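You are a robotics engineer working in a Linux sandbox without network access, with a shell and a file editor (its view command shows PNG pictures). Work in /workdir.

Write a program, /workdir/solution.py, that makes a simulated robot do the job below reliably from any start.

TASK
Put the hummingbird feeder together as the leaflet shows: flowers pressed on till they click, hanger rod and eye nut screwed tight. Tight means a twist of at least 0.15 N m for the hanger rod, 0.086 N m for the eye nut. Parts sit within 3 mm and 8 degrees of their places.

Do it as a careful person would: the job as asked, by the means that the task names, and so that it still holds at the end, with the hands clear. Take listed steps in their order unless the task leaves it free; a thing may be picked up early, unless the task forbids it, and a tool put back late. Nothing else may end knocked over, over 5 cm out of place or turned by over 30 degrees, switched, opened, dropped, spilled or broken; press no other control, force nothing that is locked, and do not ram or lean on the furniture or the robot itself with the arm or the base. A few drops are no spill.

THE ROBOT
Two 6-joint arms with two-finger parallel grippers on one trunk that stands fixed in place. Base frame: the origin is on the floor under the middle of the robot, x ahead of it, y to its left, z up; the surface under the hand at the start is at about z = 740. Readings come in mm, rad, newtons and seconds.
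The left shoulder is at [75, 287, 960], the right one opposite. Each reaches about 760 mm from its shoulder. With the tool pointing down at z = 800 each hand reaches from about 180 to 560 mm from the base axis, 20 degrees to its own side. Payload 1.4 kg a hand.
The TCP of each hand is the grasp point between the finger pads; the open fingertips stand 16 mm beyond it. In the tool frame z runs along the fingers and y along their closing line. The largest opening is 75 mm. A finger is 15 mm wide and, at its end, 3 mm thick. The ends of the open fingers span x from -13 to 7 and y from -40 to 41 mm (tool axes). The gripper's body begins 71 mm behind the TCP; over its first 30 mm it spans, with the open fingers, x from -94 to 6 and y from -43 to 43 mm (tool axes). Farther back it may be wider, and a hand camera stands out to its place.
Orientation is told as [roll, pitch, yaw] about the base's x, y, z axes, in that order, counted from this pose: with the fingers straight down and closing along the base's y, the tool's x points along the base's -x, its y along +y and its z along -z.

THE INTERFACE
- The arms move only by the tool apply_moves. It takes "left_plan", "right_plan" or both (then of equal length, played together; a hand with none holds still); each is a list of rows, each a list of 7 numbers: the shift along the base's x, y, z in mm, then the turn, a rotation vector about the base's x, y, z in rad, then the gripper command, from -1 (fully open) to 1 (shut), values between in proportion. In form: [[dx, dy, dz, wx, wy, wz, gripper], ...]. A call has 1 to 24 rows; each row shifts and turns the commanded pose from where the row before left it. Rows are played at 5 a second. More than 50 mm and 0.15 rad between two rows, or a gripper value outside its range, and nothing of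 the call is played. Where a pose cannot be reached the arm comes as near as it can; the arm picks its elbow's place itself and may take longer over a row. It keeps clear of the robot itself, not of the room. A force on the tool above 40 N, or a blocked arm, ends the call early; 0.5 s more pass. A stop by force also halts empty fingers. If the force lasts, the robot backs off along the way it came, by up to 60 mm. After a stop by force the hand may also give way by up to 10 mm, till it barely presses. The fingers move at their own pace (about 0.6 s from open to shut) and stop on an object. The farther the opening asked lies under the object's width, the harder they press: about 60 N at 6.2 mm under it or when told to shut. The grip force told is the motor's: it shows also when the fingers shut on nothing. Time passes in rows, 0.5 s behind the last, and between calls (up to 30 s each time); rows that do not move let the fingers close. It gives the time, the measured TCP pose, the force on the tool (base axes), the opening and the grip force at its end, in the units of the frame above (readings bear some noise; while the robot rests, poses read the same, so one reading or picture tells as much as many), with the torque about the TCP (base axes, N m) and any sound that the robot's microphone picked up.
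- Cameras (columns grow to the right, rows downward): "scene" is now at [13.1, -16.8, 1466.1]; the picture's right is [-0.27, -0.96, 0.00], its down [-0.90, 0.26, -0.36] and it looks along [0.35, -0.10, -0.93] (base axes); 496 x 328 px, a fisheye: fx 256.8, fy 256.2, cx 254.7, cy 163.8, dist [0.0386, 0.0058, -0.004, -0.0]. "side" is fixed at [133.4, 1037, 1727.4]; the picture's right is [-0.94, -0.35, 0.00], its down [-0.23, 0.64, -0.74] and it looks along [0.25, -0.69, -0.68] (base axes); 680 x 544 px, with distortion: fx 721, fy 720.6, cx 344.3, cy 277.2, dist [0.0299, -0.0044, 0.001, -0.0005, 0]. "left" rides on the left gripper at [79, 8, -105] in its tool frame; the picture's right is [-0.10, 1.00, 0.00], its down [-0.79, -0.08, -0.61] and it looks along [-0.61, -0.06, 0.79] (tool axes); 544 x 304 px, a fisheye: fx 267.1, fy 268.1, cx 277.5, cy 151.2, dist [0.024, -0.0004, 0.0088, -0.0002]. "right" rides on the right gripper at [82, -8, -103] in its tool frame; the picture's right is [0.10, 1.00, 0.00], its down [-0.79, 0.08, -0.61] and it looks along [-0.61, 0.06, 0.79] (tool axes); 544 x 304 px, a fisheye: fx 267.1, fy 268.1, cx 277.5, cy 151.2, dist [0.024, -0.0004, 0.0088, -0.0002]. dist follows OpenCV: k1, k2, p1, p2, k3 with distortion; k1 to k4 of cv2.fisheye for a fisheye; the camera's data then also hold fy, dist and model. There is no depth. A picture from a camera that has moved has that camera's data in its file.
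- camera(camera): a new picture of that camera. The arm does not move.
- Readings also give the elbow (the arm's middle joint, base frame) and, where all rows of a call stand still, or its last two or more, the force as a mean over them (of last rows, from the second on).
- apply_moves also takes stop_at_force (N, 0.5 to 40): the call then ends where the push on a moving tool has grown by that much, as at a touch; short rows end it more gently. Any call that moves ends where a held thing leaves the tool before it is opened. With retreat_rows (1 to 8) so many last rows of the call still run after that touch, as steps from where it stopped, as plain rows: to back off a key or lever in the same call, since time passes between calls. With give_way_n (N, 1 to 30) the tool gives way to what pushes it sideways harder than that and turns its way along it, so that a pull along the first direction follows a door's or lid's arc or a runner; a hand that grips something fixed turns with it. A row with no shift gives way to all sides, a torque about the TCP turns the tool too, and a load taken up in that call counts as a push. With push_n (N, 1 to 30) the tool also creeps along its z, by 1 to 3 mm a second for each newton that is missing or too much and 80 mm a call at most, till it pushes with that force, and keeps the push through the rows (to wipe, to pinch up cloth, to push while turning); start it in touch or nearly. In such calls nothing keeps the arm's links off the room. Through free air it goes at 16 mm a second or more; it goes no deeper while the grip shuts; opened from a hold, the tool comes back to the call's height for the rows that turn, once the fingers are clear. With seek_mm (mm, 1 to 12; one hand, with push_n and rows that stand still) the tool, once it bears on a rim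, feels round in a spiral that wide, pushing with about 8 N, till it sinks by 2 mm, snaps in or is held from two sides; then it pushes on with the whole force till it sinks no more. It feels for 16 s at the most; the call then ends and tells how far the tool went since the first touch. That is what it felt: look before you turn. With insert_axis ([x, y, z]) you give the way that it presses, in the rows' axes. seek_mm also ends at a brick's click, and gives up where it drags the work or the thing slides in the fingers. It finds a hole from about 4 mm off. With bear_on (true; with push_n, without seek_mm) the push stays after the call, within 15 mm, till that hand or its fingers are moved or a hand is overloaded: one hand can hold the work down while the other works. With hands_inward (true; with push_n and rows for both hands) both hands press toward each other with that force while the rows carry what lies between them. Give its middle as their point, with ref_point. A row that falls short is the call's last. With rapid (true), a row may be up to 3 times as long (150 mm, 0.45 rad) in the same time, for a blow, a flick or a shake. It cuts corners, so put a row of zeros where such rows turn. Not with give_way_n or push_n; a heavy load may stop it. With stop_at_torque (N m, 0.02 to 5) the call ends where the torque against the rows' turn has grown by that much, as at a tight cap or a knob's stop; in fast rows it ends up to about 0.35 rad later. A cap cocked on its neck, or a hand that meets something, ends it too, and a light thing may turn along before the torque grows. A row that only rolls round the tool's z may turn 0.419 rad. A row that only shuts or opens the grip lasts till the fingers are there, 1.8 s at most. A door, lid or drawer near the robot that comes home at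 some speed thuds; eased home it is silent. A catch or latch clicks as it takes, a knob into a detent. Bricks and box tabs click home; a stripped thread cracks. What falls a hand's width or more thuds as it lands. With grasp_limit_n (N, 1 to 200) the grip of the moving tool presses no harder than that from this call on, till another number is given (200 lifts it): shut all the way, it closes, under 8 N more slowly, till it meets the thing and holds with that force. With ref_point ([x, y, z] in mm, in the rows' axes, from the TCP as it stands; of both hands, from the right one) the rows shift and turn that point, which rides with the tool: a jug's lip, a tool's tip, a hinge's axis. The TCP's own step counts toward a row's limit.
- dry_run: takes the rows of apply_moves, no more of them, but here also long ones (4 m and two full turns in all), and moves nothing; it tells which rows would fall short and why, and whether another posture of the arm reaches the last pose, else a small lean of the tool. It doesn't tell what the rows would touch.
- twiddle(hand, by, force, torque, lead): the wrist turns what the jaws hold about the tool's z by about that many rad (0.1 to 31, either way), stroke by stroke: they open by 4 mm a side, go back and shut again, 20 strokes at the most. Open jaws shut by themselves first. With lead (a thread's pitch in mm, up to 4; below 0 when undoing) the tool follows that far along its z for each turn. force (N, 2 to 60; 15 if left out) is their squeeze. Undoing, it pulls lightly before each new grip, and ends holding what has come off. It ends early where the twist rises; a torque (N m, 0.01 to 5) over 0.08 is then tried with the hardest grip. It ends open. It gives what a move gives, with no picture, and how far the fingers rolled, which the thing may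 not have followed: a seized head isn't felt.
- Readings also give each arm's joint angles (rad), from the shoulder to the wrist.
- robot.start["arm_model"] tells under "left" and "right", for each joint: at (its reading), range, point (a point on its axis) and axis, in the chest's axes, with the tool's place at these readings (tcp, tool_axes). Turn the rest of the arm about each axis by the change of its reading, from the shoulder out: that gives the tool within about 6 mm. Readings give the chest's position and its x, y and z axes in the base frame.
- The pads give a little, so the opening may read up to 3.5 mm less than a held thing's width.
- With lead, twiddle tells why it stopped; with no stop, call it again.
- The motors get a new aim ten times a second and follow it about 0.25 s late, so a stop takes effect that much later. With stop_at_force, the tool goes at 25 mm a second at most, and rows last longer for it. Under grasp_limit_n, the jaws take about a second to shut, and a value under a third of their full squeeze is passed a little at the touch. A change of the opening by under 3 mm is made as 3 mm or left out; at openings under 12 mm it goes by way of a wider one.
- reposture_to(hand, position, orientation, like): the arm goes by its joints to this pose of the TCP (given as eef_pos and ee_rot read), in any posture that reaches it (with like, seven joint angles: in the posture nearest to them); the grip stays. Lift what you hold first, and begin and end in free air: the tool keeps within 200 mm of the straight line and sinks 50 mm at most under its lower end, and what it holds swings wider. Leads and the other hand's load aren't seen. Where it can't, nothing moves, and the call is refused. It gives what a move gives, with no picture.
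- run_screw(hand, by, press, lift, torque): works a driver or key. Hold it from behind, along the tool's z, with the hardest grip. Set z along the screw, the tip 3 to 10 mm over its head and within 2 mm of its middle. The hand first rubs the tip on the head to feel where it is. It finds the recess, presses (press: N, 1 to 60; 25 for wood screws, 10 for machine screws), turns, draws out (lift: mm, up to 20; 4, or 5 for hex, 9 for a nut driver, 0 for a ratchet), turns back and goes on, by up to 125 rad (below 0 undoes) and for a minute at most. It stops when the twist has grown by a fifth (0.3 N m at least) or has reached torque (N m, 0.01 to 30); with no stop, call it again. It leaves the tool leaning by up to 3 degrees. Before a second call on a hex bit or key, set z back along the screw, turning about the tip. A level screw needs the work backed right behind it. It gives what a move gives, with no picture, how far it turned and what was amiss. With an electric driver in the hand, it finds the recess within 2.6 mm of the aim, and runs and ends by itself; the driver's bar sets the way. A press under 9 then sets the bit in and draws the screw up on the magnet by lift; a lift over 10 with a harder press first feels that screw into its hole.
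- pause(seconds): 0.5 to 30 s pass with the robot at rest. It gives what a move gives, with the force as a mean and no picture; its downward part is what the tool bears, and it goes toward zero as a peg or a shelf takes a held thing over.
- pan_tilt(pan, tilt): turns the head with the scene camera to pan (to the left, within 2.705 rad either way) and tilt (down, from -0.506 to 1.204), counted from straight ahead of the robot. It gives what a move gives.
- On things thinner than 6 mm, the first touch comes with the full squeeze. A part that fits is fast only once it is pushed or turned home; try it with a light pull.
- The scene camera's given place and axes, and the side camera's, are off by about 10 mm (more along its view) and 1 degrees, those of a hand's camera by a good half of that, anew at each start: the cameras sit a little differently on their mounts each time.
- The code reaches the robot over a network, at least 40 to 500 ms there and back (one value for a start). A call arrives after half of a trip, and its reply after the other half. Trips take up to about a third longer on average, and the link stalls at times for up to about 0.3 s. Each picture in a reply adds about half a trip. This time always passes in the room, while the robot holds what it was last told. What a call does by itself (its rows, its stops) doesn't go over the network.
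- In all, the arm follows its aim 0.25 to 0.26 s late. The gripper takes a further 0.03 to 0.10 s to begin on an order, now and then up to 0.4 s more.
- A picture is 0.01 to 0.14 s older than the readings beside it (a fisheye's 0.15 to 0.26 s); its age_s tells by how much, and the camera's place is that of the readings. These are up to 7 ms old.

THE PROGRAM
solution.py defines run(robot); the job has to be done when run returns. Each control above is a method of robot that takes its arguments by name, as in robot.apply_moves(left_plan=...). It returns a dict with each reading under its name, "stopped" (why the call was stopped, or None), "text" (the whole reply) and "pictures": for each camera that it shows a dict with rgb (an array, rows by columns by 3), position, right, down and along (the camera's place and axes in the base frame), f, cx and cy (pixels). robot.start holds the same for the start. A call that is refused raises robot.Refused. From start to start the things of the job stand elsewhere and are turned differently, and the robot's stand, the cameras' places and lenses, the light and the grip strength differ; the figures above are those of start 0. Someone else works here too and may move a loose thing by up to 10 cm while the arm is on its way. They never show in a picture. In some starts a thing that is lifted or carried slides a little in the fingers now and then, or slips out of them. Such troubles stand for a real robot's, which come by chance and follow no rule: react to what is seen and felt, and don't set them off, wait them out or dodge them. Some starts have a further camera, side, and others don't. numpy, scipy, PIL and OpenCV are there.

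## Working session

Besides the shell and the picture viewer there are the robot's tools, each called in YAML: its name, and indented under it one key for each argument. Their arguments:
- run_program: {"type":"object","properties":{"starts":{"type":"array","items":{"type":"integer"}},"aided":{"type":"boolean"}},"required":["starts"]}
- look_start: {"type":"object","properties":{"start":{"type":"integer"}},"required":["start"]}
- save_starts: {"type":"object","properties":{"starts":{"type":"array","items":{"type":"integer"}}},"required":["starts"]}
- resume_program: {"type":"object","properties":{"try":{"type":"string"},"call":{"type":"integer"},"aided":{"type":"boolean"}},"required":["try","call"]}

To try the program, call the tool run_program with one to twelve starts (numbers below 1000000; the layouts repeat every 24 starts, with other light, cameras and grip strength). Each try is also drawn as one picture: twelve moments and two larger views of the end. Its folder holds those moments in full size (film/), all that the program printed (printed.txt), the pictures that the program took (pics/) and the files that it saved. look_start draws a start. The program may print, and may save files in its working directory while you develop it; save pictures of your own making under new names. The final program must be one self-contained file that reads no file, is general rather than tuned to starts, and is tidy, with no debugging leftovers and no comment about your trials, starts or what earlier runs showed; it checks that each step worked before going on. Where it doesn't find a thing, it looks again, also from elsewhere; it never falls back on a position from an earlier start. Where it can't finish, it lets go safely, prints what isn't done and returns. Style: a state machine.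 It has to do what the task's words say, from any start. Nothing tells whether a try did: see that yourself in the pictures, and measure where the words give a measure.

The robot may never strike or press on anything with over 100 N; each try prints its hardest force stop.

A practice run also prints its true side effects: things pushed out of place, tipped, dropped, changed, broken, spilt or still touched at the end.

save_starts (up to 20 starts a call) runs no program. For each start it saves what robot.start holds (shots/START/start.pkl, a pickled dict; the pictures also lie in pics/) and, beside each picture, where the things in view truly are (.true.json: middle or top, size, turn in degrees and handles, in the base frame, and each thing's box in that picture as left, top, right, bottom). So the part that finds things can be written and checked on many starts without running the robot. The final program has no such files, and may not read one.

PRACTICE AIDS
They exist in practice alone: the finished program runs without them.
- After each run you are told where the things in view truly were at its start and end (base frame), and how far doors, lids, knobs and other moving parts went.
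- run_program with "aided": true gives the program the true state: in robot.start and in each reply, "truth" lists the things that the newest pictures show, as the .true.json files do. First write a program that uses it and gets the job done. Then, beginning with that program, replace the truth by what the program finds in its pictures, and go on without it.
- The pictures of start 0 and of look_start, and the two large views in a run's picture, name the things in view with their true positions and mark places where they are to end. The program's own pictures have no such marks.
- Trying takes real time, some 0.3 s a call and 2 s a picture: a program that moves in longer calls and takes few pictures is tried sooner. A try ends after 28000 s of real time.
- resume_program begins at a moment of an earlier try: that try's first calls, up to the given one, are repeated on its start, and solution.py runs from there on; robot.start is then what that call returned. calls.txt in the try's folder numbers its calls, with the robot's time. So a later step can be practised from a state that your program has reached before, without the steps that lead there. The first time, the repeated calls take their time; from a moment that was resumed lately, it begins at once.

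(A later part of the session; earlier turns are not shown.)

```bash
cd /workdir && wc -l src/*.py && ls runs | tail -30
```

```text
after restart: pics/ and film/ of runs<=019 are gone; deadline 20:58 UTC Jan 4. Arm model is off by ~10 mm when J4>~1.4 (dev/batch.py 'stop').
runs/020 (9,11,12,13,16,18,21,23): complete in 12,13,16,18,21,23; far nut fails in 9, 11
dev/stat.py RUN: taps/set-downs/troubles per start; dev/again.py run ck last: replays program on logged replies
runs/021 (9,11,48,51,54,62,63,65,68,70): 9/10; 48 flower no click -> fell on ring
   199 src/p1_geometry.py
   367 src/p2_vision.py
   146 src/p3_parts.py
   210 src/p4_world.py
   264 src/p5_sight.py
   147 src/p6_room.py
   201 src/p7_arm.py
   258 src/p8_plan.py
   561 src/p9_job.py
  2353 total
018_start4
018_start5
018_start7
018_start8
019_start10
019_start11
019_start12
019_start13
019_start19
019_start4
019_start7
019_start9
020_start11
020_start12
020_start13
020_start16
020_start18
020_start21
020_start23
020_start9
021_start11
021_start48
021_start51
021_start54
021_start62
021_start63
021_start65
021_start68
021_start70
021_start9
```

```bash
cd /workdir && cat src/p6_room.py src/p7_arm.py
```

```text
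# ---------------------------------------------------------------- what stands in the way

LEAFLET_SLOPE = 1.1
STAND = Box([-100, -435, 0], [172, 435, 862])
ROOMY = 12.0


def hand_spheres(side, opening):
    """Spheres (x, y, z, radius) that cover the hand, in the tool's frame."""
    spheres = []
    for z in (16.4, 12, 7, 1, -6, -14, -24, -34, -45, -58):
        back = np.interp(-z, [-16.6, -3.6, 71], [-3.9, -15.3, -83.4])
        thickness = np.interp(-z, [-16, 11.6, 43], [2.8, 7.2, 19.3])
        spheres += [[x, sign * (opening / 2 + y), z, 0] for x in np.linspace(back, 7.3, int((7.3 - back) / (8 - z / 5)) + 2)
                    for y in (0, thickness) for sign in (-1, 1)]
    spheres += [[x, y, -86, 15] for x in np.linspace(-79, -9, 5) for y in np.linspace(-28, 28, 4)]
    spheres += [[x, y, z, 3] for x in (-94, -44, 6) for y in (-43, 0, 43) for z in (-71, -101)]
    beside = 8 * SIDES[side]
    return np.array(spheres + [[-44, 0, -125, 45], [-44, 0, -170, 45], [10, 0, -120, 25], [45, 0, -125, 20],
                               [84, beside, -132, 22], [79, beside, -105, 8]], float)


def forearm_points(side, q):
    """Points along the forearm and wrist for a stack of joint angles."""
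    pitch = q[:, 1] + q[:, 2] - PI / 2
    elbow = 20 + 41j + 264j * np.exp(-1j * q[:, 1])
    wrist = elbow + (245 + 60j) * np.exp(-1j * pitch)
    points = np.c_[np.linspace(elbow, wrist, 6, axis=1), wrist - 40j * np.exp(-1j * (pitch + q[:, 3] - PI / 2))]
    swing = -SIDES[side] * q[:, :1]
    return arm_base(side) + np.stack([points.real * np.cos(swing), points.real * np.sin(swing), points.imag], -1)


class Room:
    """The table, the leaflet and the rod's block as the head has seen them, and the clearance from all things."""

    def __init__(self, world, views):
        self.world = world
        cameras = [world.camera_frame(view)[0] for view in views]

        def merged(image, height=0):
            total, count = (sum(table_map(view, camera, pick(view), height) for view, camera in zip(views, cameras))
                            for pick in (image, lambda view: 1 - view.blind))
            return total / np.maximum(count, 1e-3)

        table = merged(lambda view: view.colour[TABLE])
        self.inset = self.find_table(table)
        self.leaflet = self.find_leaflet(merged(lambda view: view.colour[WHITE]) - table)
        world.block = self.find_block(merged(lambda view: view.colour[WOOD], 7))

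    @staticmethod
    def find_table(table):
        """A map of how far each place lies inside the table's edge."""
        patches = cv2.morphologyEx(np.uint8(table > 0.5), cv2.MORPH_OPEN, np.uint8(band(0, 20)))
        contour = max(cv2.findContours(patches, cv2.RETR_EXTERNAL, cv2.CHAIN_APPROX_SIMPLE)[0], key=cv2.contourArea)
        top = cv2.fillConvexPoly(np.zeros_like(patches), cv2.convexHull(contour), 1)
        return GRID * cv2.distanceTransform(top, cv2.DIST_L2, 3)

    @staticmethod
    def find_leaflet(paper):
        """The pose of the middle of the leaflet's lower edge, with x pointing behind it."""
        best = -np.inf, None
        for turn in np.arange(-1.2, 1.21, 0.03):
            depth, along = np.moveaxis(offsets(270) @ rot_z(turn)[:2, :2], -1, 0)
            patches = ((abs(depth - 18) < 16) & (abs(along) < 208), (abs(depth + 18) < 16) & (abs(along) < 208),
                       (abs(depth - 12) < 12) & (abs(abs(along) - 240) < 22))
            mask = sum(weight * patch / patch.sum() for weight, patch in zip((1, -0.6, -0.4), patches))
            match = cv2.filter2D(np.float32(paper), -1, np.float32(mask), borderType=cv2.BORDER_CONSTANT)
            match *= np.linalg.norm(PLANE, axis=-1) > 450
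            if match.max() > best[0]:
                best = match.max(), pose(rot_z(turn), [*PLANE.reshape(-1, 2)[match.argmax()], TABLE_Z])
        return best[1]

    def find_block(self, wood):
        """The pose of the block, with its origin under the hole in which the rod stands."""
        rod = next((body for body in self.world.known() if body.socketed), None)
        if rod is None:
            return None
        reach = PLANE - rod.T[:2, 3]
        weight = (wood > 0.5) & (abs(np.linalg.norm(reach, axis=-1) - 60) < 28)
        return pose(rot_z(azimuth(reach[weight].sum(0))), [*rod.T[:2, 3], TABLE_Z])

    def inside_table(self, spots):
        return sample(self.inset, (np.asarray(spots) - PLANE[0, 0])[..., ::-1] / GRID)

    def furniture_gap(self, points):
        """How far points lie outside the margins round the leaflet, the block and the robot's own stand."""
        x, y, z = np.moveaxis(act(inv(self.leaflet), points), -1, 0)
        face = z * math.cos(LEAFLET_SLOPE) - x * math.sin(LEAFLET_SLOPE)
        gap = np.minimum(np.max([face, abs(y) - 212, z - 270, x - 200], 0), STAND.distance(points)) - 8
        if self.world.block is not None:
            gap = np.minimum(gap, BLOCK.distance(act(inv(self.world.block), points)) - 1)
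        return gap

    def gap(self, points, radii, ignore=()):
        """For each row of spheres, how far they stay outside the margins round the furniture and the parts."""
        gaps = (self.furniture_gap(points) - radii).min(-1)
        for body in self.world.bodies:
            if (body.sure or not body.lost) and not body.hand and body not in ignore:
                local = act(inv(body.T), points)
                near = (np.linalg.norm(local - body.kind.middle, axis=-1) - radii).min(-1) < body.kind.span + 45
                margin = 2 if body.sure else 8
                gaps[near] = np.minimum(gaps[near], (body.kind.distance(local[near]) - radii).min(-1) - margin)
        return gaps

    def clearance(self, side, tools, opening, load=None, ignore=(), over_table=False):
        """The least gap of the hand, the arm and the load for each of a stack of tool poses."""
        spheres = hand_spheres(side, opening)
        if load is not None:
            spheres = np.vstack([spheres, np.pad(act(load.T, load.kind.cloud()), ((0, 0), (0, 1)))])
        points = spheres[:, :3] @ tools[:, :3, :3].transpose(0, 2, 1) + tools[:, None, :3, 3]
        links = forearm_points(side, np.nan_to_num(self.world.chains[side].joints(tools, exact=False)))
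        points, radii = np.hstack([points, links]), np.r_[spheres[:, 3], np.full(links.shape[1], 45)]
        gaps = self.gap(points, radii, ignore)
        return np.minimum(gaps, (points[..., 2] - radii).min(-1) - TABLE_Z) if over_table else gaps

    def route(self, side, goal, opening, load=None):
        """Joint angles by which the arm gets to the goal, keeping low where that is clear."""
        chain, best = self.world.chains[side], None
        for rise, radius in itertools.product((0, 800, 840, 880, 930, 980, 1040), (800, 480, 330)):
            ends = [self.raised(side, q, rise, radius) for q in (chain.q, goal)]
            path = np.array([chain.q, *ends, goal])
            legs = [np.linspace(a, b, int(abs(b - a).max() / 0.06) + 2)[1:] for a, b in zip(path, path[1:])]
            tools = np.array([chain.tool(q, exact=False) for q in np.vstack(legs)])
            gaps = self.clearance(side, tools, opening, load, over_table=True)
            steps = np.linalg.norm(np.diff(tools[:, :3, 3], axis=0, prepend=tools[:1, :3, 3]), axis=1) + 2
            crowding = steps @ np.maximum(2 * ROOMY - gaps, 0) ** 2 / 40
            cost = steps.sum() + crowding + 500 * max(0, min(3, gaps[0], gaps[-1]) - gaps.min())
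            if best is None or cost < best[0]:
                best = cost, path[1:], gaps.min() - min(0, gaps[0], gaps[-1])
            if crowding < 25 and cost == best[0]:
                break
        if best[2] < -3:
            raise Trouble(f"the {side} arm finds no clear way")
        return best[1]

    def raised(self, side, q, height, radius):
        """The joint angles with the tool lifted to at least this height and drawn in to at most this radius."""
        T = forward(side, q)[0]
        out = (T[:3, 3] - arm_base(side)) * [1, 1, 0]
        for further in range(0, 200, 25):
            inward = unit(out) * (max(0, norm(out) - radius) + further)
            lifted = inverse(side, shifted(T, UP * max(0, height - T[2, 3]) - inward))
            if slack(lifted) > -1e-3:
                return lifted
        return q


# ---------------------------------------------------------------- moving the arms

TRAIL = np.array([5, 22, 17, 11, 11, 11]) * 1e-3      # how far friction lets each joint trail its command
SCATTER = np.array([1.5, 3, 4, 3, 1.8, 2]) * 1e-3
STIFFNESS = np.array([80, 80, 80, 10, 10, 10]) * 1e3  # N mm / rad
SUBSETS = [np.flatnonzero(bits) for bits in itertools.product((0, 1), repeat=6)][1:]
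FULL_OPENING = 75.0
STALE_ROWS = 180


class Arm:
    """Commands one soft arm so that its joints, rather than its commands, end where they are wanted."""

    def __init__(self, rig, side):
        self.rig, self.side, self.chain = rig, side, rig.world.chains[side]
        self.trail = np.array([-TRAIL, TRAIL])
        self.way = np.zeros(6)
        self.span = FULL_OPENING
        self.sync(self.q, exact=False)

    @property
    def q(self):
        return self.chain.q

    @property
    def opening(self):
        return self.rig.reading[self.side + "_gripper_width"]

    def tool(self):
        return self.chain.tool()

    def sync(self, aim, exact):
        self.aim, self.command = aim.copy(), forward(self.side, aim)[0]
        self.rows = 0 if exact else STALE_ROWS

    def refresh(self):
        """The robot's own command creeps off the one that is kept here, so it is set anew from time to time."""
        if self.rows >= STALE_ROWS:
            self.reposture(np.clip(self.aim, Q_LOW + 0.01, Q_HIGH - 0.01))

    def reposture(self, q):
        """Goes to these joint angles by the robot's own means, after which the command is known exactly."""
        T = forward(self.side, q)[0]
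        R = T[:3, :3] @ DOWN
        angles = [math.atan2(R[2, 1], R[2, 2]), -math.asin(R[2, 0]), azimuth(R[:, 0])]
        reply = self.rig.call("reposture_to", hand=self.side, position=T[:3, 3].tolist(), orientation=angles,
                              like=np.insert(q, 2, 0).tolist())
        self.sync(self.q if reply["stopped"] else q, exact=not reply["stopped"])

    def strides(self, a, b):
        """The fewest rows, as a fraction, in which the tool gets from one set of joint angles to another."""
        step = forward(self.side, (a + b) / 2)[1] @ (b - a)
        return max(norm(step[:3]) / 46, norm(step[3:]) / 0.14, abs(b - a).max() / 0.16)

    def play(self, aims, **options):
        """Plays joint commands as rows. The robot rounds rows, so they are rounded here and the rest is carried on."""
        rows = []
        for aim in aims:
            for part in np.linspace(self.aim, aim, int(self.strides(self.aim, aim)) + 2)[1:]:
                step = difference(forward(self.side, part)[0], self.command)
                step = np.r_[step[:3].round(1), step[3:].round(3)]
                self.command, self.aim = nudged(self.command, step), part
                rows.append([*step.tolist(), round(1 - 2 * self.span / FULL_OPENING, 3)])
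        self.rows += len(rows)
        for first in range(0, len(rows), 24):
            reply = self.rig.call("apply_moves", **{self.side + "_plan": rows[first:first + 24]}, **options)
            if reply["stopped"]:
                self.sync(self.q, exact=False)
                raise Trouble(f"the {self.side} arm was stopped: {reply['stopped']}")

    def set_fingers(self, span, squeeze=None):
        self.span = float(np.clip(span, 0, FULL_OPENING))
        self.play([self.aim] * 4, **({"grasp_limit_n": squeeze} if squeeze else {}))

    def allowance(self, way):
        return self.trail.mean(0) + way * (self.trail[1] - self.trail[0]) / 2

    def learn(self, before, way):
        """Learns the friction from the joints that have just moved in free air."""
        for j in np.flatnonzero((abs(way) > 0.99) & ((self.q - before) * way > 0.002)):
            end = int(way[j] > 0)
            miss = self.aim[j] - self.q[j] - self.trail[end, j]
            miss = np.clip(miss, -0.012, 0.012) * (abs(miss) < 0.03)
            self.trail[end, j] += 0.6 * miss
            self.trail[1 - end, j] += 0.3 * miss
        half = np.clip((self.trail[1] - self.trail[0]) / 2, 0.6 * TRAIL, 1.6 * TRAIL)
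        self.trail = np.clip(self.trail.mean(0), -0.03, 0.03) + np.outer([-1, 1], half)

    def follow(self, goals, pace=0.7, force=None, free=True):
        """Goes through these joint angles, easing in and out, and pushes with the given force on top."""
        points = np.array([self.q, *goals])
        marks = np.cumsum([0] + [self.strides(a, b) + 1e-6 for a, b in zip(points, points[1:])])
        calls = int(marks[-1] / pace / 18) + 1
        speeds = np.minimum(1, (np.arange(int(marks[-1] / calls / pace) + 4) + 1) / 3)
        speeds *= np.minimum(1, np.arange(len(speeds), 0, -1) ** 1.3 / 6)
        for call in range(calls):
            before = last = self.q
            aims = []
            for mark in (call + np.cumsum(speeds) / speeds.sum()) * marks[-1] / calls:
                goal = np.array([np.interp(mark, marks, column) for column in points.T])
                self.way = np.clip(self.way + (goal - last) / 0.002, -1, 1)
                aims.append(goal + self.allowance(self.way) + self.effort(goal, force))
                last = goal
            self.play(aims + aims[-1:])
            if free and force is None:
                self.learn(before, self.way)

    def effort(self, q, force):
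        """The joint commands, beyond q, with which the TCP pushes with this force."""
        return 0 if force is None else forward(self.side, q)[1][:3].T @ force / STIFFNESS

    def push(self, q, force):
        """Changes the push at these joint angles smoothly to this force."""
        end = q + self.effort(q, force)
        self.play([*np.linspace(self.aim, end, 5)[1:], end])

    def trace(self, tools, pace, **options):
        self.follow([self.chain.reach(T) for T in tools], pace, **options)

    def glide(self, T, pace=0.25, **options):
        """Moves the tool along a straight line."""
        start = self.tool()
        step = difference(T, start)
        count = int(max(norm(step[:3]) / 12, norm(step[3:]) / 0.08)) + 1
        self.trace([nudged(start, step * (k + 1) / count) for k in range(count)], pace, **options)

    def swivel(self, T, axis, start, end, **options):
        """Takes the tool through the poses that T has when turned about an upright axis from one angle to another."""
        angles = np.linspace(start, end, int(abs(end - start) / 0.1) + 2)[1:]
        self.trace([pose(rot_z(angle), axis) @ shifted(T, -axis) for angle in angles], 0.85, **options)

    def twist(self):
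        """The torque against a clockwise turn, the wrist's own friction included."""
        return self.rig.reading[self.side + "_moment"][2]

    def trim(self, error, point, tolerance):
        """Takes out a small error in the pose of a point on the tool, with as few joints as will do it."""
        T, J = forward(self.side, self.q)
        J = np.linalg.solve(tolerance, lever(point - self.tool()[:3, 3]) @ J)
        error, best = np.linalg.solve(tolerance, error), None
        for joints in SUBSETS:
            A = J[:, joints]
            turn = np.linalg.solve(A.T @ A + 20 * np.eye(len(joints)), A.T @ error)
            cost = norm(error - A @ turn) ** 2 + norm(A * SCATTER[joints]) ** 2
            if best is None or cost < best[0]:
                best = cost, joints, turn
        _, joints, turn = best
        before, change = self.q, np.zeros(6)
        change[joints] = turn
        self.way = np.sign(change)
        aim = before + change + self.allowance(self.way)
        self.play([aim + self.way * np.clip(0.006 - abs(change) / 2, 0, 1), aim, aim])
        self.learn(before, self.way)
        stuck = (self.q - before) * self.way < 0.0008
        self.trail += 0.0015 * np.array([np.minimum(self.way, 0), np.maximum(self.way, 0)]) * stuck

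    def settle(self, goal, point, tolerance, tries=6):
        """Trims the tool's pose till a point on it, given in the tool's frame, is as near its goal as asked."""
        for allowed in [1] * tries + [2] * 4:
            at = self.tool() @ pose(t=point)
            error = difference(goal @ pose(t=point), at)
            if abs(np.linalg.solve(tolerance, error)).max() < allowed:
                break
            self.trim(error, at[:3, 3], tolerance)

    def dip_way(self, point):
        """How a point on the tool moves, for each mm that it sinks, when only the shoulder turns."""
        T, J = forward(self.side, self.q + self.chain.offsets(self.q))
        way = lever(T[:3, :3] @ point)[:3] @ J[:, 1]
        return way / -way[2], -1 / way[2]

    def dip(self, point, depth):
        """Lowers the hand by the shoulder alone, so that friction keeps the other joints just where they are."""
        self.way = np.array([0, 1.0, 0, 0, 0, 0])
        start = self.q + self.allowance(self.way)
        end = start + self.way * depth * self.dip_way(point)[1]
        self.play([*np.linspace(start, end, int(depth / 1.5) + 2), end])


class Rig:
    """The robot, with all that it has learnt from its readings and pictures."""

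    def __init__(self, robot):
        self.robot, self.reading = robot, robot.start
        self.clicked = False
        self.world = World(robot.start)
        self.sight = Sight(self.world)
        self.arms = {side: Arm(self, side) for side in SIDES}

    def call(self, control, **arguments):
        self.reading = getattr(self.robot, control)(**arguments)
        self.clicked |= bool(re.search("heard:.*(snap|click)", self.reading["text"]))
        for side in SIDES:
            self.world.follow(side, joints_read(side, self.reading))
        return self.reading

    def picture(self, name, masked=True):
        picture = self.robot.camera(camera=name)["pictures"][name]
        return self.sight.view(name, picture, self.arms[name].opening if masked and name in SIDES else None)
```

```bash
cd /workdir && cat src/p8_plan.py
```

```text
# ---------------------------------------------------------------- choosing grasps and places

AROUND = np.arange(36) * PI / 18
TILTS = np.r_[np.arange(-20, 16) * 0.05, np.arange(32, 51) * 0.025]
SITE_RADIUS = 96.0
WOUND_BACK = 1.75
UPENDING_TILT = 0.9


def stacked(R, t):
    T = np.zeros((len(R), 4, 4))
    T[:, :3, :3], T[:, :3, 3], T[:, 3, 3] = R, t, 1
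    return T


def turns(about, angles):
    return np.array([about(angle) for angle in angles])


def strain(q):
    """How awkward joint angles are; infinite where they can't be had."""
    room = slack(q)
    cost = (0.25 * q[..., 5] ** 2 + 0.6 * (q[..., 4] - PI / 2) ** 2 + 6 * np.maximum(0.8 - q[..., 2], 0) ** 2
            + 30 * np.maximum(0.25 - room, 0) ** 2)
    return np.where(room > 0, cost, np.inf)


def cheapest(costs, further, limit=600):
    """The index with the least sum of its cost and its further cost, which is reckoned only as far as needed."""
    order = np.argsort(costs)[:min(limit, np.isfinite(costs).sum())]
    best, least = None, np.inf
    for first in range(0, len(order), 40):
        batch = order[first:first + 40]
        if costs[batch[0]] >= least:
            break
        totals = costs[batch] + further(batch)
        if totals.min() < least:
            best, least = batch[totals.argmin()], totals.min()
    return best, least


def tightness(gaps):
    return np.where(gaps > 0, 2 * np.maximum(1 - gaps / ROOMY, 0) ** 2, np.inf)


def way_out(R):
    """The direction in which a tool of this orientation leaves a part on the table."""
    return unit(UP - R[..., 2])


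def rest_up(kind, rest, R):
    """Which way is up, in the tool's frame, when a part that is held with the orientation R lies in this rest."""
    tilt, axis = kind.rests[rest][0], R[..., 2]
    return math.cos(tilt) * axis + math.sin(tilt) * unit(axis * axis[..., 2:] - UP)


def next_rest(body):
    """The rest on the way to standing upright: a part that is upside down is first laid on its side."""
    tilts = [tilt for tilt, _ in body.kind.rests]
    return len(tilts) - 1 if tilts[body.rest] > 3 else 0


def hand_gaps(kind, T, tools, spheres):
    """How far the hand's spheres stay off a part at pose T, for each of a stack of tool poses."""
    local = inv(T) @ tools
    return (kind.distance(spheres[:, :3] @ local[:, :3, :3].transpose(0, 2, 1) + local[:, None, :3, 3]) - spheres[:, 3]).min(1)


def backed_off(kind, T, tools, spheres):
    """A stack of tool poses, each drawn back till the open hand is clear of the part."""
    R = tools[:, :3, :3]
    tools = stacked(R, tools[:, :3, 3] + 40 * way_out(R))
    for _ in range(5):
        tools[:, :3, 3] += 10 * way_out(R) * (hand_gaps(kind, T, tools, spheres) < 16)[:, None]
    return tools


class Grasp:
    """A tool orientation at one of a part's holds, which follows the part as more is learnt of its pose.

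    The risk is that share of the cost which is not owed to the tool's tilt.
    """

    def __init__(self, side, kind, hold, R, T, opening, cost=0.0, risk=0.0):
        self.side, self.kind, self.hold, self.R, self.opening = side, kind, hold, R, opening
        self.cost, self.risk = cost, risk
        self.heading = self.heading_at(T)

    def heading_at(self, T):
        if self.hold.closing is not None:
            return azimuth(T[:3, :3] @ self.hold.closing)
        return azimuth(T[:3, 2]) if abs(T[2, 2]) < 0.5 else 0.0

    def tool(self, T):
        R = rot_z(self.heading_at(T) - self.heading) @ self.R
        return pose(R, act(T, self.hold.point) - R @ self.hold.in_tool)

    def hover(self, T, tool=None):
        tool = self.tool(T) if tool is None else tool
        return backed_off(self.kind, T, tool[None], hand_spheres(self.side, self.opening))[0]


class Planner:
    def __init__(self, world, room):
        self.world, self.room = world, room
        self.site = None
        self.failed = []

    def joints(self, side, tools):
        return self.world.chains[side].joints(tools, exact=False)

    def grasp(self, body, sides, rest=None, like=None):
        """The best grasp of a part, or None: for fitting it, or else for setting it down in the given rest."""
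        use = FITTING if rest is None else SHIFTING if rest == body.rest else TURNING
        grasps = [self.grasp_at(body, side, hold, use, rest, like) for side in sides for hold in HOLDS[body.kind]
                  if hold.grade >= use and norm(body.T[:3, 3] - arm_base(side)) < 800 + body.kind.radius]
        return min(filter(None, grasps), key=lambda grasp: grasp.cost, default=None)

    def grasp_at(self, body, side, hold, use, rest, like):
        kind, T = body.kind, body.T
        askew = np.unique(np.linspace(-1, 1, 5) * hold.slant * (use == SHIFTING))
        if hold.closing is None and abs(T[2, 2]) > 0.5:
            closings, slants, rolls = azimuth(T[:3, 3] - arm_base(side)) + AROUND, np.zeros(1), askew
        else:
            way = np.cross(T[:3, 2], UP) if hold.closing is None else T[:3, :3] @ hold.closing
            if abs(way[2]) > 0.3:
                return None
            closings, slants, rolls = azimuth(way) + np.array([0, PI]), askew, np.zeros(1)
        tilts = np.zeros(1) if use == FITTING else TILTS
        grid = np.stack(np.meshgrid(closings, slants, tilts, rolls, indexing="ij"), -1).reshape(-1, 4)
        R = (turns(rot_z, np.add.outer(closings, slants).ravel() - PI / 2)[:, None, None]
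             @ turns(rot_y, -tilts)[:, None] @ turns(rot_z, rolls) @ DOWN).reshape(-1, 3, 3)
        tools = stacked(R, act(T, hold.point) - R @ hold.in_tool)
        above = stacked(R, tools[:, :3, 3] + 45 * way_out(R))
        costs = (np.maximum(strain(self.joints(side, tools)), strain(self.joints(side, above)))
                 + 4 * abs(grid[:, 1]) + 3 * grid[:, 2] ** 2 + 12 * abs(grid[:, 3])
                 + (1.0, 0.4, 0)[hold.grade] + 0.4 * hold.low * (use == SHIFTING))
        if like is not None:
            costs += np.minimum(1.5, 3 * np.linalg.norm(R - like.R, axis=(1, 2))) + (hold is not like.hold)
        for failed in self.failed:
            if failed.hold is hold and failed.side == side:
                costs += 1.5 * np.exp(-((R - failed.R) ** 2).sum((1, 2)) / 0.2)
        snug = hold.width + 3 + 16 * askew.max()
        opening = snug + 11
        spheres, tight = hand_spheres(side, opening), hand_spheres(side, snug)
        fingertip = spheres[:, 2] > 0

        def over_table(heights):
            heights = heights - spheres[:, 3]
            return np.where(heights[:, fingertip].min(1) > (0 if hold.low else 2), heights[:, ~fingertip].min(1), -1)

        def further(batch):
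            own = np.minimum(hand_gaps(kind, T, tools[batch], spheres), hand_gaps(kind, T, tools[batch], tight))
            reached = slack(self.joints(side, backed_off(kind, T, tools[batch], spheres))) > 0
            gaps = [over_table(R[batch, 2] @ spheres[:, :3].T + tools[batch, 2, 3:] - TABLE_Z)]
            if rest not in (None, body.rest):
                local = inv(T) @ tools[batch]
                held = local[:, :3, :3].transpose(0, 2, 1)
                up = rest_up(kind, rest, held)
                origin = -np.einsum("nij,nj->ni", held, local[:, :3, 3])
                gaps.append(over_table(up @ spheres[:, :3].T - (up * origin).sum(1)[:, None] + kind.rests[rest][1]))
            gaps += [self.room.clearance(side, poses, opening, ignore=[body])
                     for poses in (tools[batch], (tools[batch] + above[batch]) / 2, above[batch])]
            return np.where((own > 0.4) & reached, tightness(np.min(gaps, 0)), np.inf)

        best, cost = cheapest(costs, further)
        return None if best is None else Grasp(side, kind, hold, R[best], T, opening, cost, cost - 3 * grid[best, 2] ** 2)

    def viewpoint(self, side, body):
        """A pose of the tool from which the hand's camera has a near and steep view of a part."""
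        R = (turns(rot_z, AROUND)[:, None, None] @ turns(rot_y, -0.1 * np.arange(10))[:, None]
             @ turns(rot_z, np.linspace(-1.6, 1.6, 5)) @ DOWN).reshape(-1, 3, 3)
        ahead = np.array([-25, 0, 115])
        tools = stacked(R, act(body.T, body.kind.middle) - R @ ahead)
        flatness = 1 + (R @ unit(ahead - nominal_mount(side)[:3, 3]))[:, 2]
        best, _ = cheapest(strain(self.joints(side, tools)) + 4 * flatness,
                           lambda batch: tightness(self.room.clearance(side, tools[batch], FULL_OPENING) - 10))
        return None if best is None else tools[best]

    def fitting_turn(self, side, held, places, opening, ignore, screwed, headings=AROUND):
        """The best orientation of the tool for holding a part upright at all these places, or None."""
        R = turns(rot_z, headings) @ turn_onto(DOWN @ held[:3, 2], UP) @ DOWN
        tools = [stacked(R, place - R @ held[:3, 3]) for place in places]
        joints = [self.joints(side, poses) for poses in tools]
        costs = np.max([strain(q) for q in joints], 0)
        if screwed:
            costs = np.where(np.isfinite(costs), abs(SIDES[side] * joints[0][:, 5] - WOUND_BACK), np.inf)
        best, _ = cheapest(costs, lambda batch: tightness(np.min(
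            [self.room.clearance(side, poses[batch], opening, ignore=ignore) for poses in tools], 0)))
        return None if best is None else R[best]

    def choose_site(self, dish):
        """Where to build: within reach of both hands, with as little as possible to clear away."""
        spots = np.vstack([dish.T[:2, 3], np.mgrid[290:470:10, -200:201:10].reshape(2, -1).T])
        left, right = (np.linalg.norm(spots - arm_base(side)[:2], axis=1) for side in SIDES)
        costs = (np.maximum(left - 395, 0) / 10 + np.maximum(right - 450, 0) / 20 + (left + right) / 400
                 + np.maximum(110 - self.room.inside_table(spots), 0) / 5 + np.maximum(300 - spots[:, 0], 0) / 20
                 + 0.8 * (np.arange(len(spots)) > 0))
        costs += np.maximum(60 - self.room.furniture_gap(np.c_[spots, np.full(len(spots), TABLE_Z)]) + SITE_RADIUS / 2, 0) / 10
        for body in self.world.known():
            if body is not dish:
                spare = self.spare(body, spots)
                costs += (spare < 8) * (1 + body.kind.radius / 200) + 0.2 * np.clip(1 - spare / 30, 0, 1)
        self.site = spots[costs.argmin()]

    @staticmethod
    def spare(body, site):
        """By how much a loose part stays clear of the room that building takes."""
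        needed = DISH.radius + 4 if body.kind is RING else SITE_RADIUS + (6 if body.kind is COVER else 20)
        return np.linalg.norm(site - act(body.T, body.kind.middle)[:2], axis=-1) - body.kind.radius - needed

    def resting(self, body, up, rest):
        """The tool's pose, but for its heading, when the held part rests on the table with its middle over the origin."""
        R = turn_onto(DOWN @ up, UP) @ DOWN
        middle = R @ act(body.T, body.kind.middle)
        return pose(R, [-middle[0], -middle[1], TABLE_Z + body.kind.rests[rest][1] - (R @ body.T[:3, 3])[2]])

    def berth(self, body, up, rest, opening, taker, spot=None):
        """A spot and a heading at which to set the held part down, handy for the arm that takes it next."""
        side, kind = body.hand, body.kind
        spots = np.mgrid[210:620:20, -700:701:20].reshape(2, -1).T if spot is None else np.array([spot])
        costs = np.linalg.norm(spots - self.world.pose(body)[:2, 3], axis=1) / 400
        ground = np.c_[spots, np.full(len(spots), TABLE_Z + 10)]
        if spot is None:
            extent = kind.radius if rest == 0 else kind.span
            gaps = [self.room.furniture_gap(ground) - 20, self.room.inside_table(spots) - 20,
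                    np.linalg.norm(spots - self.site, axis=1) - SITE_RADIUS - 25]
            gaps += [np.linalg.norm(spots - act(other.T, other.kind.middle)[:2], axis=1) - other.kind.span
                     for other in self.world.bodies if other.T is not None and not other.hand]
            gaps = np.min(gaps, 0) - extent
            reach = np.linalg.norm(spots - arm_base(taker)[:2], axis=1)
            costs += np.where(gaps > 10, 2 * np.maximum(1 - gaps / 70, 0) ** 2, np.inf)
            costs += np.maximum(abs(reach - (480 if rest else 380)) - (110 if rest else 60), 0) / 20
        resting = self.resting(body, up, rest)
        headings = turns(rot_z, AROUND)
        R = np.tile(headings @ resting[:3, :3], (len(spots), 1, 1))
        tools = stacked(R, (np.pad(spots, ((0, 0), (0, 1)))[:, None] + headings @ resting[:3, 3]).reshape(-1, 3))
        above = stacked(R, tools[:, :3, 3] + 50 * way_out(R))
        costs = np.repeat(costs, len(AROUND)) + np.maximum(strain(self.joints(side, tools)), strain(self.joints(side, above)))
        lying = 1 < kind.rests[rest][0] < 2
        footward = turns(rot_z, AROUND + azimuth(-resting[:3, :3] @ body.T[:3, 2]))
        next_grasps = stacked(np.tile(footward @ rot_y(-UPENDING_TILT) @ DOWN, (len(spots), 1, 1)),
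                              np.repeat(ground, len(AROUND), 0))
        if lying:
            costs += 2 * strain(self.joints(taker, next_grasps))

        def further(batch):
            gaps = [self.room.clearance(side, tools[batch], opening, body), self.room.clearance(side, above[batch], opening)]
            if lying:
                gaps.append(self.room.clearance(taker, next_grasps[batch], opening) - 20)
            return tightness(np.min(gaps, 0))

        best, _ = cheapest(costs, further, 4000)
        if best is None:
            raise Trouble(f"no place to set the {kind.name} down")
        return spots[best // len(AROUND)], R[best]
```

```bash
cd /workdir && sed -n 1,300p src/p9_job.py
```

```text
# ---------------------------------------------------------------- the job

PARKED = (-1.15, 250, 1000)
SURVEY = ((-0.35, 250, 950, 0, 0, -0.5), (0.15, 380, 930, 0.15, 0.3, 0.4), (0.75, 280, 950, 0, -0.2, -0.3),
          (0.65, 420, 900, 0, 0.1, 0.5))
SWEEP = [(swing, radius, 940, tilt) for radius, tilt in ((260, 0), (430, 0.15))
         for swing in (0.9, 0.3, -0.3, -0.9, -1.5)[::1 if tilt else -1]]
HEAD_VIEWS = ((0.4, 1.0), (-0.4, 1.0), (1.1, 1.1), (-1.1, 1.1))
SQUEEZE, HARDEST = 40, 200
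MISSES = np.mgrid[-5:5.01:0.25, -5:5.01:0.25].reshape(2, -1).T
TRIES_PER_STEP = 24
DETOUR = 1.5


class Thread:
    """A thread of a length in rad, with the twists that have been read while screwing it.

    The twist to be read when it is tight allows for the wrist's friction. It is had only if the hand pushes down
    hard enough, since nothing but the table holds the dish.
    """

    def __init__(self, length, twist, push):
        self.length, self.twist, self.tight_push = length, twist, push
        self.turned, self.strokes, self.twists = 0.0, 0, []

    def seated(self):
        return max(self.twists[-3:], default=0) > 0.16

    def tight(self):
        return sum(twist >= self.twist for twist in self.twists[-6:]) >= 2

    def push(self):
        slipping = sum(0.16 < twist < self.twist for twist in self.twists[-12:])
        return min(self.tight_push + 1.5 * slipping, 28) if self.seated() else 10


class Step:
    """One step of the leaflet.

    The part goes on the part of an earlier step. Above that part's origin it meets its pin at the entry height, if it
    is no farther off than the capture, sinks to the loose height, and is pressed or screwed down to the seat height.
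    """

    def __init__(self, body, on=None, heights=(0, 0, 0), capture=1.1, guides=(), offset=(0, 0), thread=None):
        self.body, self.support, self.level = body, on and on.body, on.level + on.seat if on else TABLE_Z
        self.entry, self.loose, self.seat = heights
        self.capture, self.guides, self.offset, self.thread = capture, guides, np.array([*offset[:2], 0.0]), thread
        self.clear = 14 + (self.entry if body.kind is FLOWER or not on else on.body.kind.height)
        self.done = False
        self.tries = 0

    def place(self, height):
        return act(self.support.T, self.offset) + height * UP


def leaflet(bodies):
    dish, ring, cover, *flowers, rod, guard, moat, nut = bodies
    base = Step(dish)
    lid = Step(cover, base, (73, 35.8, 35.8), guides=(dish, ring))
    hanger = Step(rod, base, (73, 67.5, 59.8), guides=(cover,), thread=Thread(37, 0.28, 19))
    return [base, Step(ring, base, (35.6, 23.7, 23.7), 2.2, (dish,)), lid,
            *(Step(flower, lid, (14.6, 9.5, 8), 0.9, (cover,), peg) for flower, peg in zip(flowers, circle(PEG_CIRCLE, 5))),
            hanger, Step(guard, hanger, (90, 36.8, 36.8), guides=(rod, cover)),
            Step(moat, hanger, (105, 70.8, 70.8), guides=(guard, rod)),
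            Step(nut, hanger, (105, 100, 94), guides=(guard, moat, rod), thread=Thread(37, 0.21, 12))]


class Job:
    """The state machine: each state does its work and returns the next state."""

    def __init__(self, robot):
        self.rig = Rig(robot)
        self.world, self.sight, self.arms = self.rig.world, self.rig.sight, self.rig.arms
        self.steps = leaflet(self.world.bodies)
        self.step, self.dish = self.steps[0], self.steps[0].body
        self.room = self.planner = self.arm = self.body = self.grasp = self.rest = self.up = None
        self.astray = False

    def run(self):
        state = self.survey
        while state:
            try:
                state = state()
            except (Trouble, self.rig.robot.Refused) as trouble:
                print(f"Trouble: {trouble}.")
                self.step.tries += 1
                if self.step.tries < TRIES_PER_STEP + 6:
                    state = self.recover
                else:
                    state = self.let_go if self.world.held() else None
        left = [step.body.kind.name for step in self.steps if not step.done]
        print("Not done: " + ", ".join(left) + "." if left else "The feeder is put together.")

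    # ------------------------------------------------------------ states

    def survey(self):
        """Finds the parts from the head, then lets each hand's camera calibrate its arm on them."""
        for side, arm in self.arms.items():
            arm.reposture(stance(side, *PARKED))
        views = [self.look_from_head(*way) for way in HEAD_VIEWS[:2]]
        self.room = Room(self.world, views)
        for side in reversed(SIDES):
            arm, located = self.use(side), 0
            for where in SURVEY:
                self.go(stance(side, *where))
                for span in (19, FULL_OPENING) * (located < 2):
                    arm.set_fingers(span)
                    located += self.sight.locate_camera(self.rig.picture(side, masked=False), arm.opening)
                self.look()
        self.room = Room(self.world, views)
        self.planner = Planner(self.world, self.room)
        return self.choose

    def choose(self):
        """Decides what comes next."""
        step = next((step for step in self.steps if not step.done), None)
        if step is None or step.tries > TRIES_PER_STEP:
            return self.finish
        self.step, self.body, self.grasp = step, step.body, None
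        step.tries += 1
        if self.astray:
            return self.find_feeder
        if step.body is self.dish:
            return self.find if self.dish.lost else self.make_room
        if step.body.fitted:
            return self.regrip
        if step.body.kind is FLOWER:
            self.take_nearest_flower()
        if self.body.lost:
            return self.find
        return self.prepare([None, 0] if self.body.rest == 0 else [next_rest(self.body), self.body.rest])

    def make_room(self):
        """Clears a place that both hands can work at and stands the dish there."""
        planner = self.planner
        if planner.site is None:
            planner.choose_site(self.dish)
        for body in self.world.known():
            if body is not self.dish and not body.fitted and planner.spare(body, planner.site) < 0:
                self.body = body
                return self.prepare([body.rest])
        if norm(self.dish.T[:2, 3] - planner.site) > 15:
            return self.prepare([0])
        self.dish.fitted = self.step.done = True
        return self.choose

    def find(self):
        """Looks for a lost part: from the head, then with each hand's camera from all round."""
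        self.use(None)
        for way in HEAD_VIEWS:
            self.look_from_head(*way, any_rest=True)
            if not self.body.lost:
                return self.choose
        for side in reversed(SIDES):
            self.use(side).span = FULL_OPENING
            for where in SWEEP:
                self.go(stance(side, *where))
                self.look(any_rest=True)
                if not self.body.lost:
                    return self.choose
        self.sight.disproved.clear()
        self.body.socketed = self.body.kind is ROD and not self.body.socketed
        raise Trouble(f"the {self.body.kind.name} is nowhere to be seen")

    def find_feeder(self):
        """Looks from the head for what has been built so far; room has to be made round it anew."""
        self.use(None)
        for way in HEAD_VIEWS:
            view = self.look_from_head(*way)
            for body in reversed(self.world.known()):
                if body.fitted and body.kind.radius > 60 and self.sight.follow_feeder(view, body, 40):
                    self.astray = self.steps[0].done = False
                    self.dish.fitted = len(self.world.built()) > 1
                    self.planner.site = self.dish.T[:2, 3].copy() if self.dish.fitted else None
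                    return self.choose
        raise Trouble("the feeder is nowhere to be seen")

    def inspect(self):
        """Takes a near look at a part that has only been seen from afar."""
        body = self.body
        arm = self.use(min(SIDES, key=lambda side: norm(body.T[:3, 3] - arm_base(side))))
        tool, arm.span = self.planner.viewpoint(arm.side, body), FULL_OPENING
        if tool is not None:
            self.go_to(tool)
            self.look(body)
        if not body.sure:
            self.sight.give_up(body)
        return self.choose

    def pick(self):
        """Grasps a part that lies on the table and lifts it."""
        body, arm = self.body, self.use(self.grasp.side)
        for _ in range(4):
            arm.span = self.grasp.opening
            self.go_to(self.grasp.hover(body.T))
            self.sighted(body)
            grasp = self.planner.grasp(body, [arm.side], self.rest, like=self.grasp)
            if grasp is None:
                return self.choose
            self.grasp = grasp
            off = difference(grasp.hover(body.T), arm.tool())
            if norm(off[:3]) < 14 and norm(off[3:]) < 0.12 and arm.span == grasp.opening:
                break
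        else:
            raise Trouble(f"the {body.kind.name} is not where it seems")
        self.approach(body)
        hold = grasp.hold
        short = -5 * arm.dip_way(hold.in_tool)[0] * hold.low
        arm.glide(shifted(grasp.tool(body.T), short + way_out(grasp.R)), pace=0.12, free=False)
        self.look(body)
        arm.settle(shifted(grasp.tool(body.T), short), hold.in_tool, np.diag([1, 1, 0.8, 0.02, 0.02, 0.04]), tries=4)
        if hold.low:
            arm.dip(hold.in_tool, 11)
        self.close_on(body)
        self.up = arm.tool()[2, :3]
        self.raise_by(28)
        self.sighted(body)
        return self.fit if self.rest is None else self.set_down

    def set_down(self):
        """Sets the held part down where, and so that, it can be taken better."""
        body, arm, world = self.body, self.arm, self.world
        lying = 1 < body.kind.rests[body.rest][0] < 2

        def up():
            return self.up if lying and self.rest == body.rest else rest_up(body.kind, self.rest, body.T[:3, :3])

        def goal(height):
            resting = self.planner.resting(body, up(), self.rest)
            return pose(rot_z(rotvec(R @ resting[:3, :3].T)[2]), [*spot, height]) @ resting

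        fitters = self.fitters()
        taker = arm.side if arm.side in fitters else fitters[0]
        spot, R = self.planner.berth(body, up(), self.rest, self.grasp.opening, taker,
                                     self.planner.site if body is self.dish else None)
        self.go_to(goal(24))
        self.look(body)
        arm.glide(goal(4))
        arm.settle(goal(4), body.T[:3, 3], np.diag([4, 4, 2, 0.02, 0.02, 0.1]), tries=2)
        arm.glide(goal(-2.5), pace=0.06, free=False)
        self.release()
        tilt, height = body.kind.rests[self.rest]
        R = body.T[:3, :3]
        level = math.cos(tilt) * UP + math.sin(tilt) * unit(R[:, 2] * [1, 1, 0])
        world.place(body, pose(turn_onto(R[:, 2], level) @ R, [*body.T[:2, 3], TABLE_Z + height]),
                    3 * RESTING + FIRM + 0.05 * SPIN)
        body.rest, body.sure = self.rest, self.rest == 0
        self.withdraw(body)
        return self.choose

    def fit(self):
        """Brings the held part over its pin and lowers it there, feeling round for the pin if it misses."""
        step, body, arm = self.step, self.body, self.arm
        R = self.planner.fitting_turn(arm.side, body.T, [step.place(step.clear), step.place(step.seat)],
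                                      self.grasp.opening, [body], step.thread)
        if R is None:
            raise Trouble(f"the {body.kind.name} can't be fitted as it is held")
        aside = R[:2, 1] * (body.kind.radius + 25) * (body.kind in (COVER, GUARD))
        aside *= np.sign(aside @ (arm.tool()[:2, 3] - step.place(0)[:2]))
        self.rig.clicked = False
        for spread in (0.9, 1.8):
            self.go_to(self.upright(R, step.clear, aside))
            step.support.turn_known = False
            self.sighted(body, *step.guides)
            arm.glide(self.upright(R, step.clear))
            if self.feel_for_pin(R, spread):
                if step.thread:
                    step.thread.turned = 0.0
                return self.screw if step.thread else self.press if body.kind is FLOWER else self.leave
            arm.glide(self.upright(R, step.clear), pace=0.12, free=False)
        raise Trouble(f"the {body.kind.name} does not go on")

    def press(self):
        """Presses the held part down: gently, or if it is a flower ever harder till it clicks."""
        arm, q, snaps = self.arm, self.arm.q, self.body.kind is FLOWER
        way = unit(self.dish.T[:3, 3] - 300 * UP - self.step.place(0))
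        for force in (10, 16, 22, 28, 34) if snaps else (3,):
            if not self.rig.clicked:
                arm.push(q, force * way)
        arm.push(arm.q, np.zeros(3))
        if snaps and not self.rig.clicked:
            raise Trouble("the flower does not click")
        return self.leave

    def screw(self):
        """Makes one stroke with the held rod or nut, in short strides once it is on its seat."""
        step, arm, thread = self.step, self.arm, self.step.thread
        start = self.upright(arm.tool()[:3, :3], self.over_support()[2])
        room = min(PI if self.body.kind is NUT else 3.6, SIDES[arm.side] * arm.q[5] + 1.9)
        axis, angle = step.place(0), 0.0
        while angle < room - 0.05 and not thread.tight():
            stride = min(0.12 if thread.seated() else room / 4, room - angle)
            arm.swivel(start, axis, -angle, -angle - stride, force=-thread.push() * UP)
            angle += stride
            thread.twists.append(arm.twist())
        thread.turned += angle
        thread.strokes += 1
        arm.push(arm.q, np.zeros(3))
```

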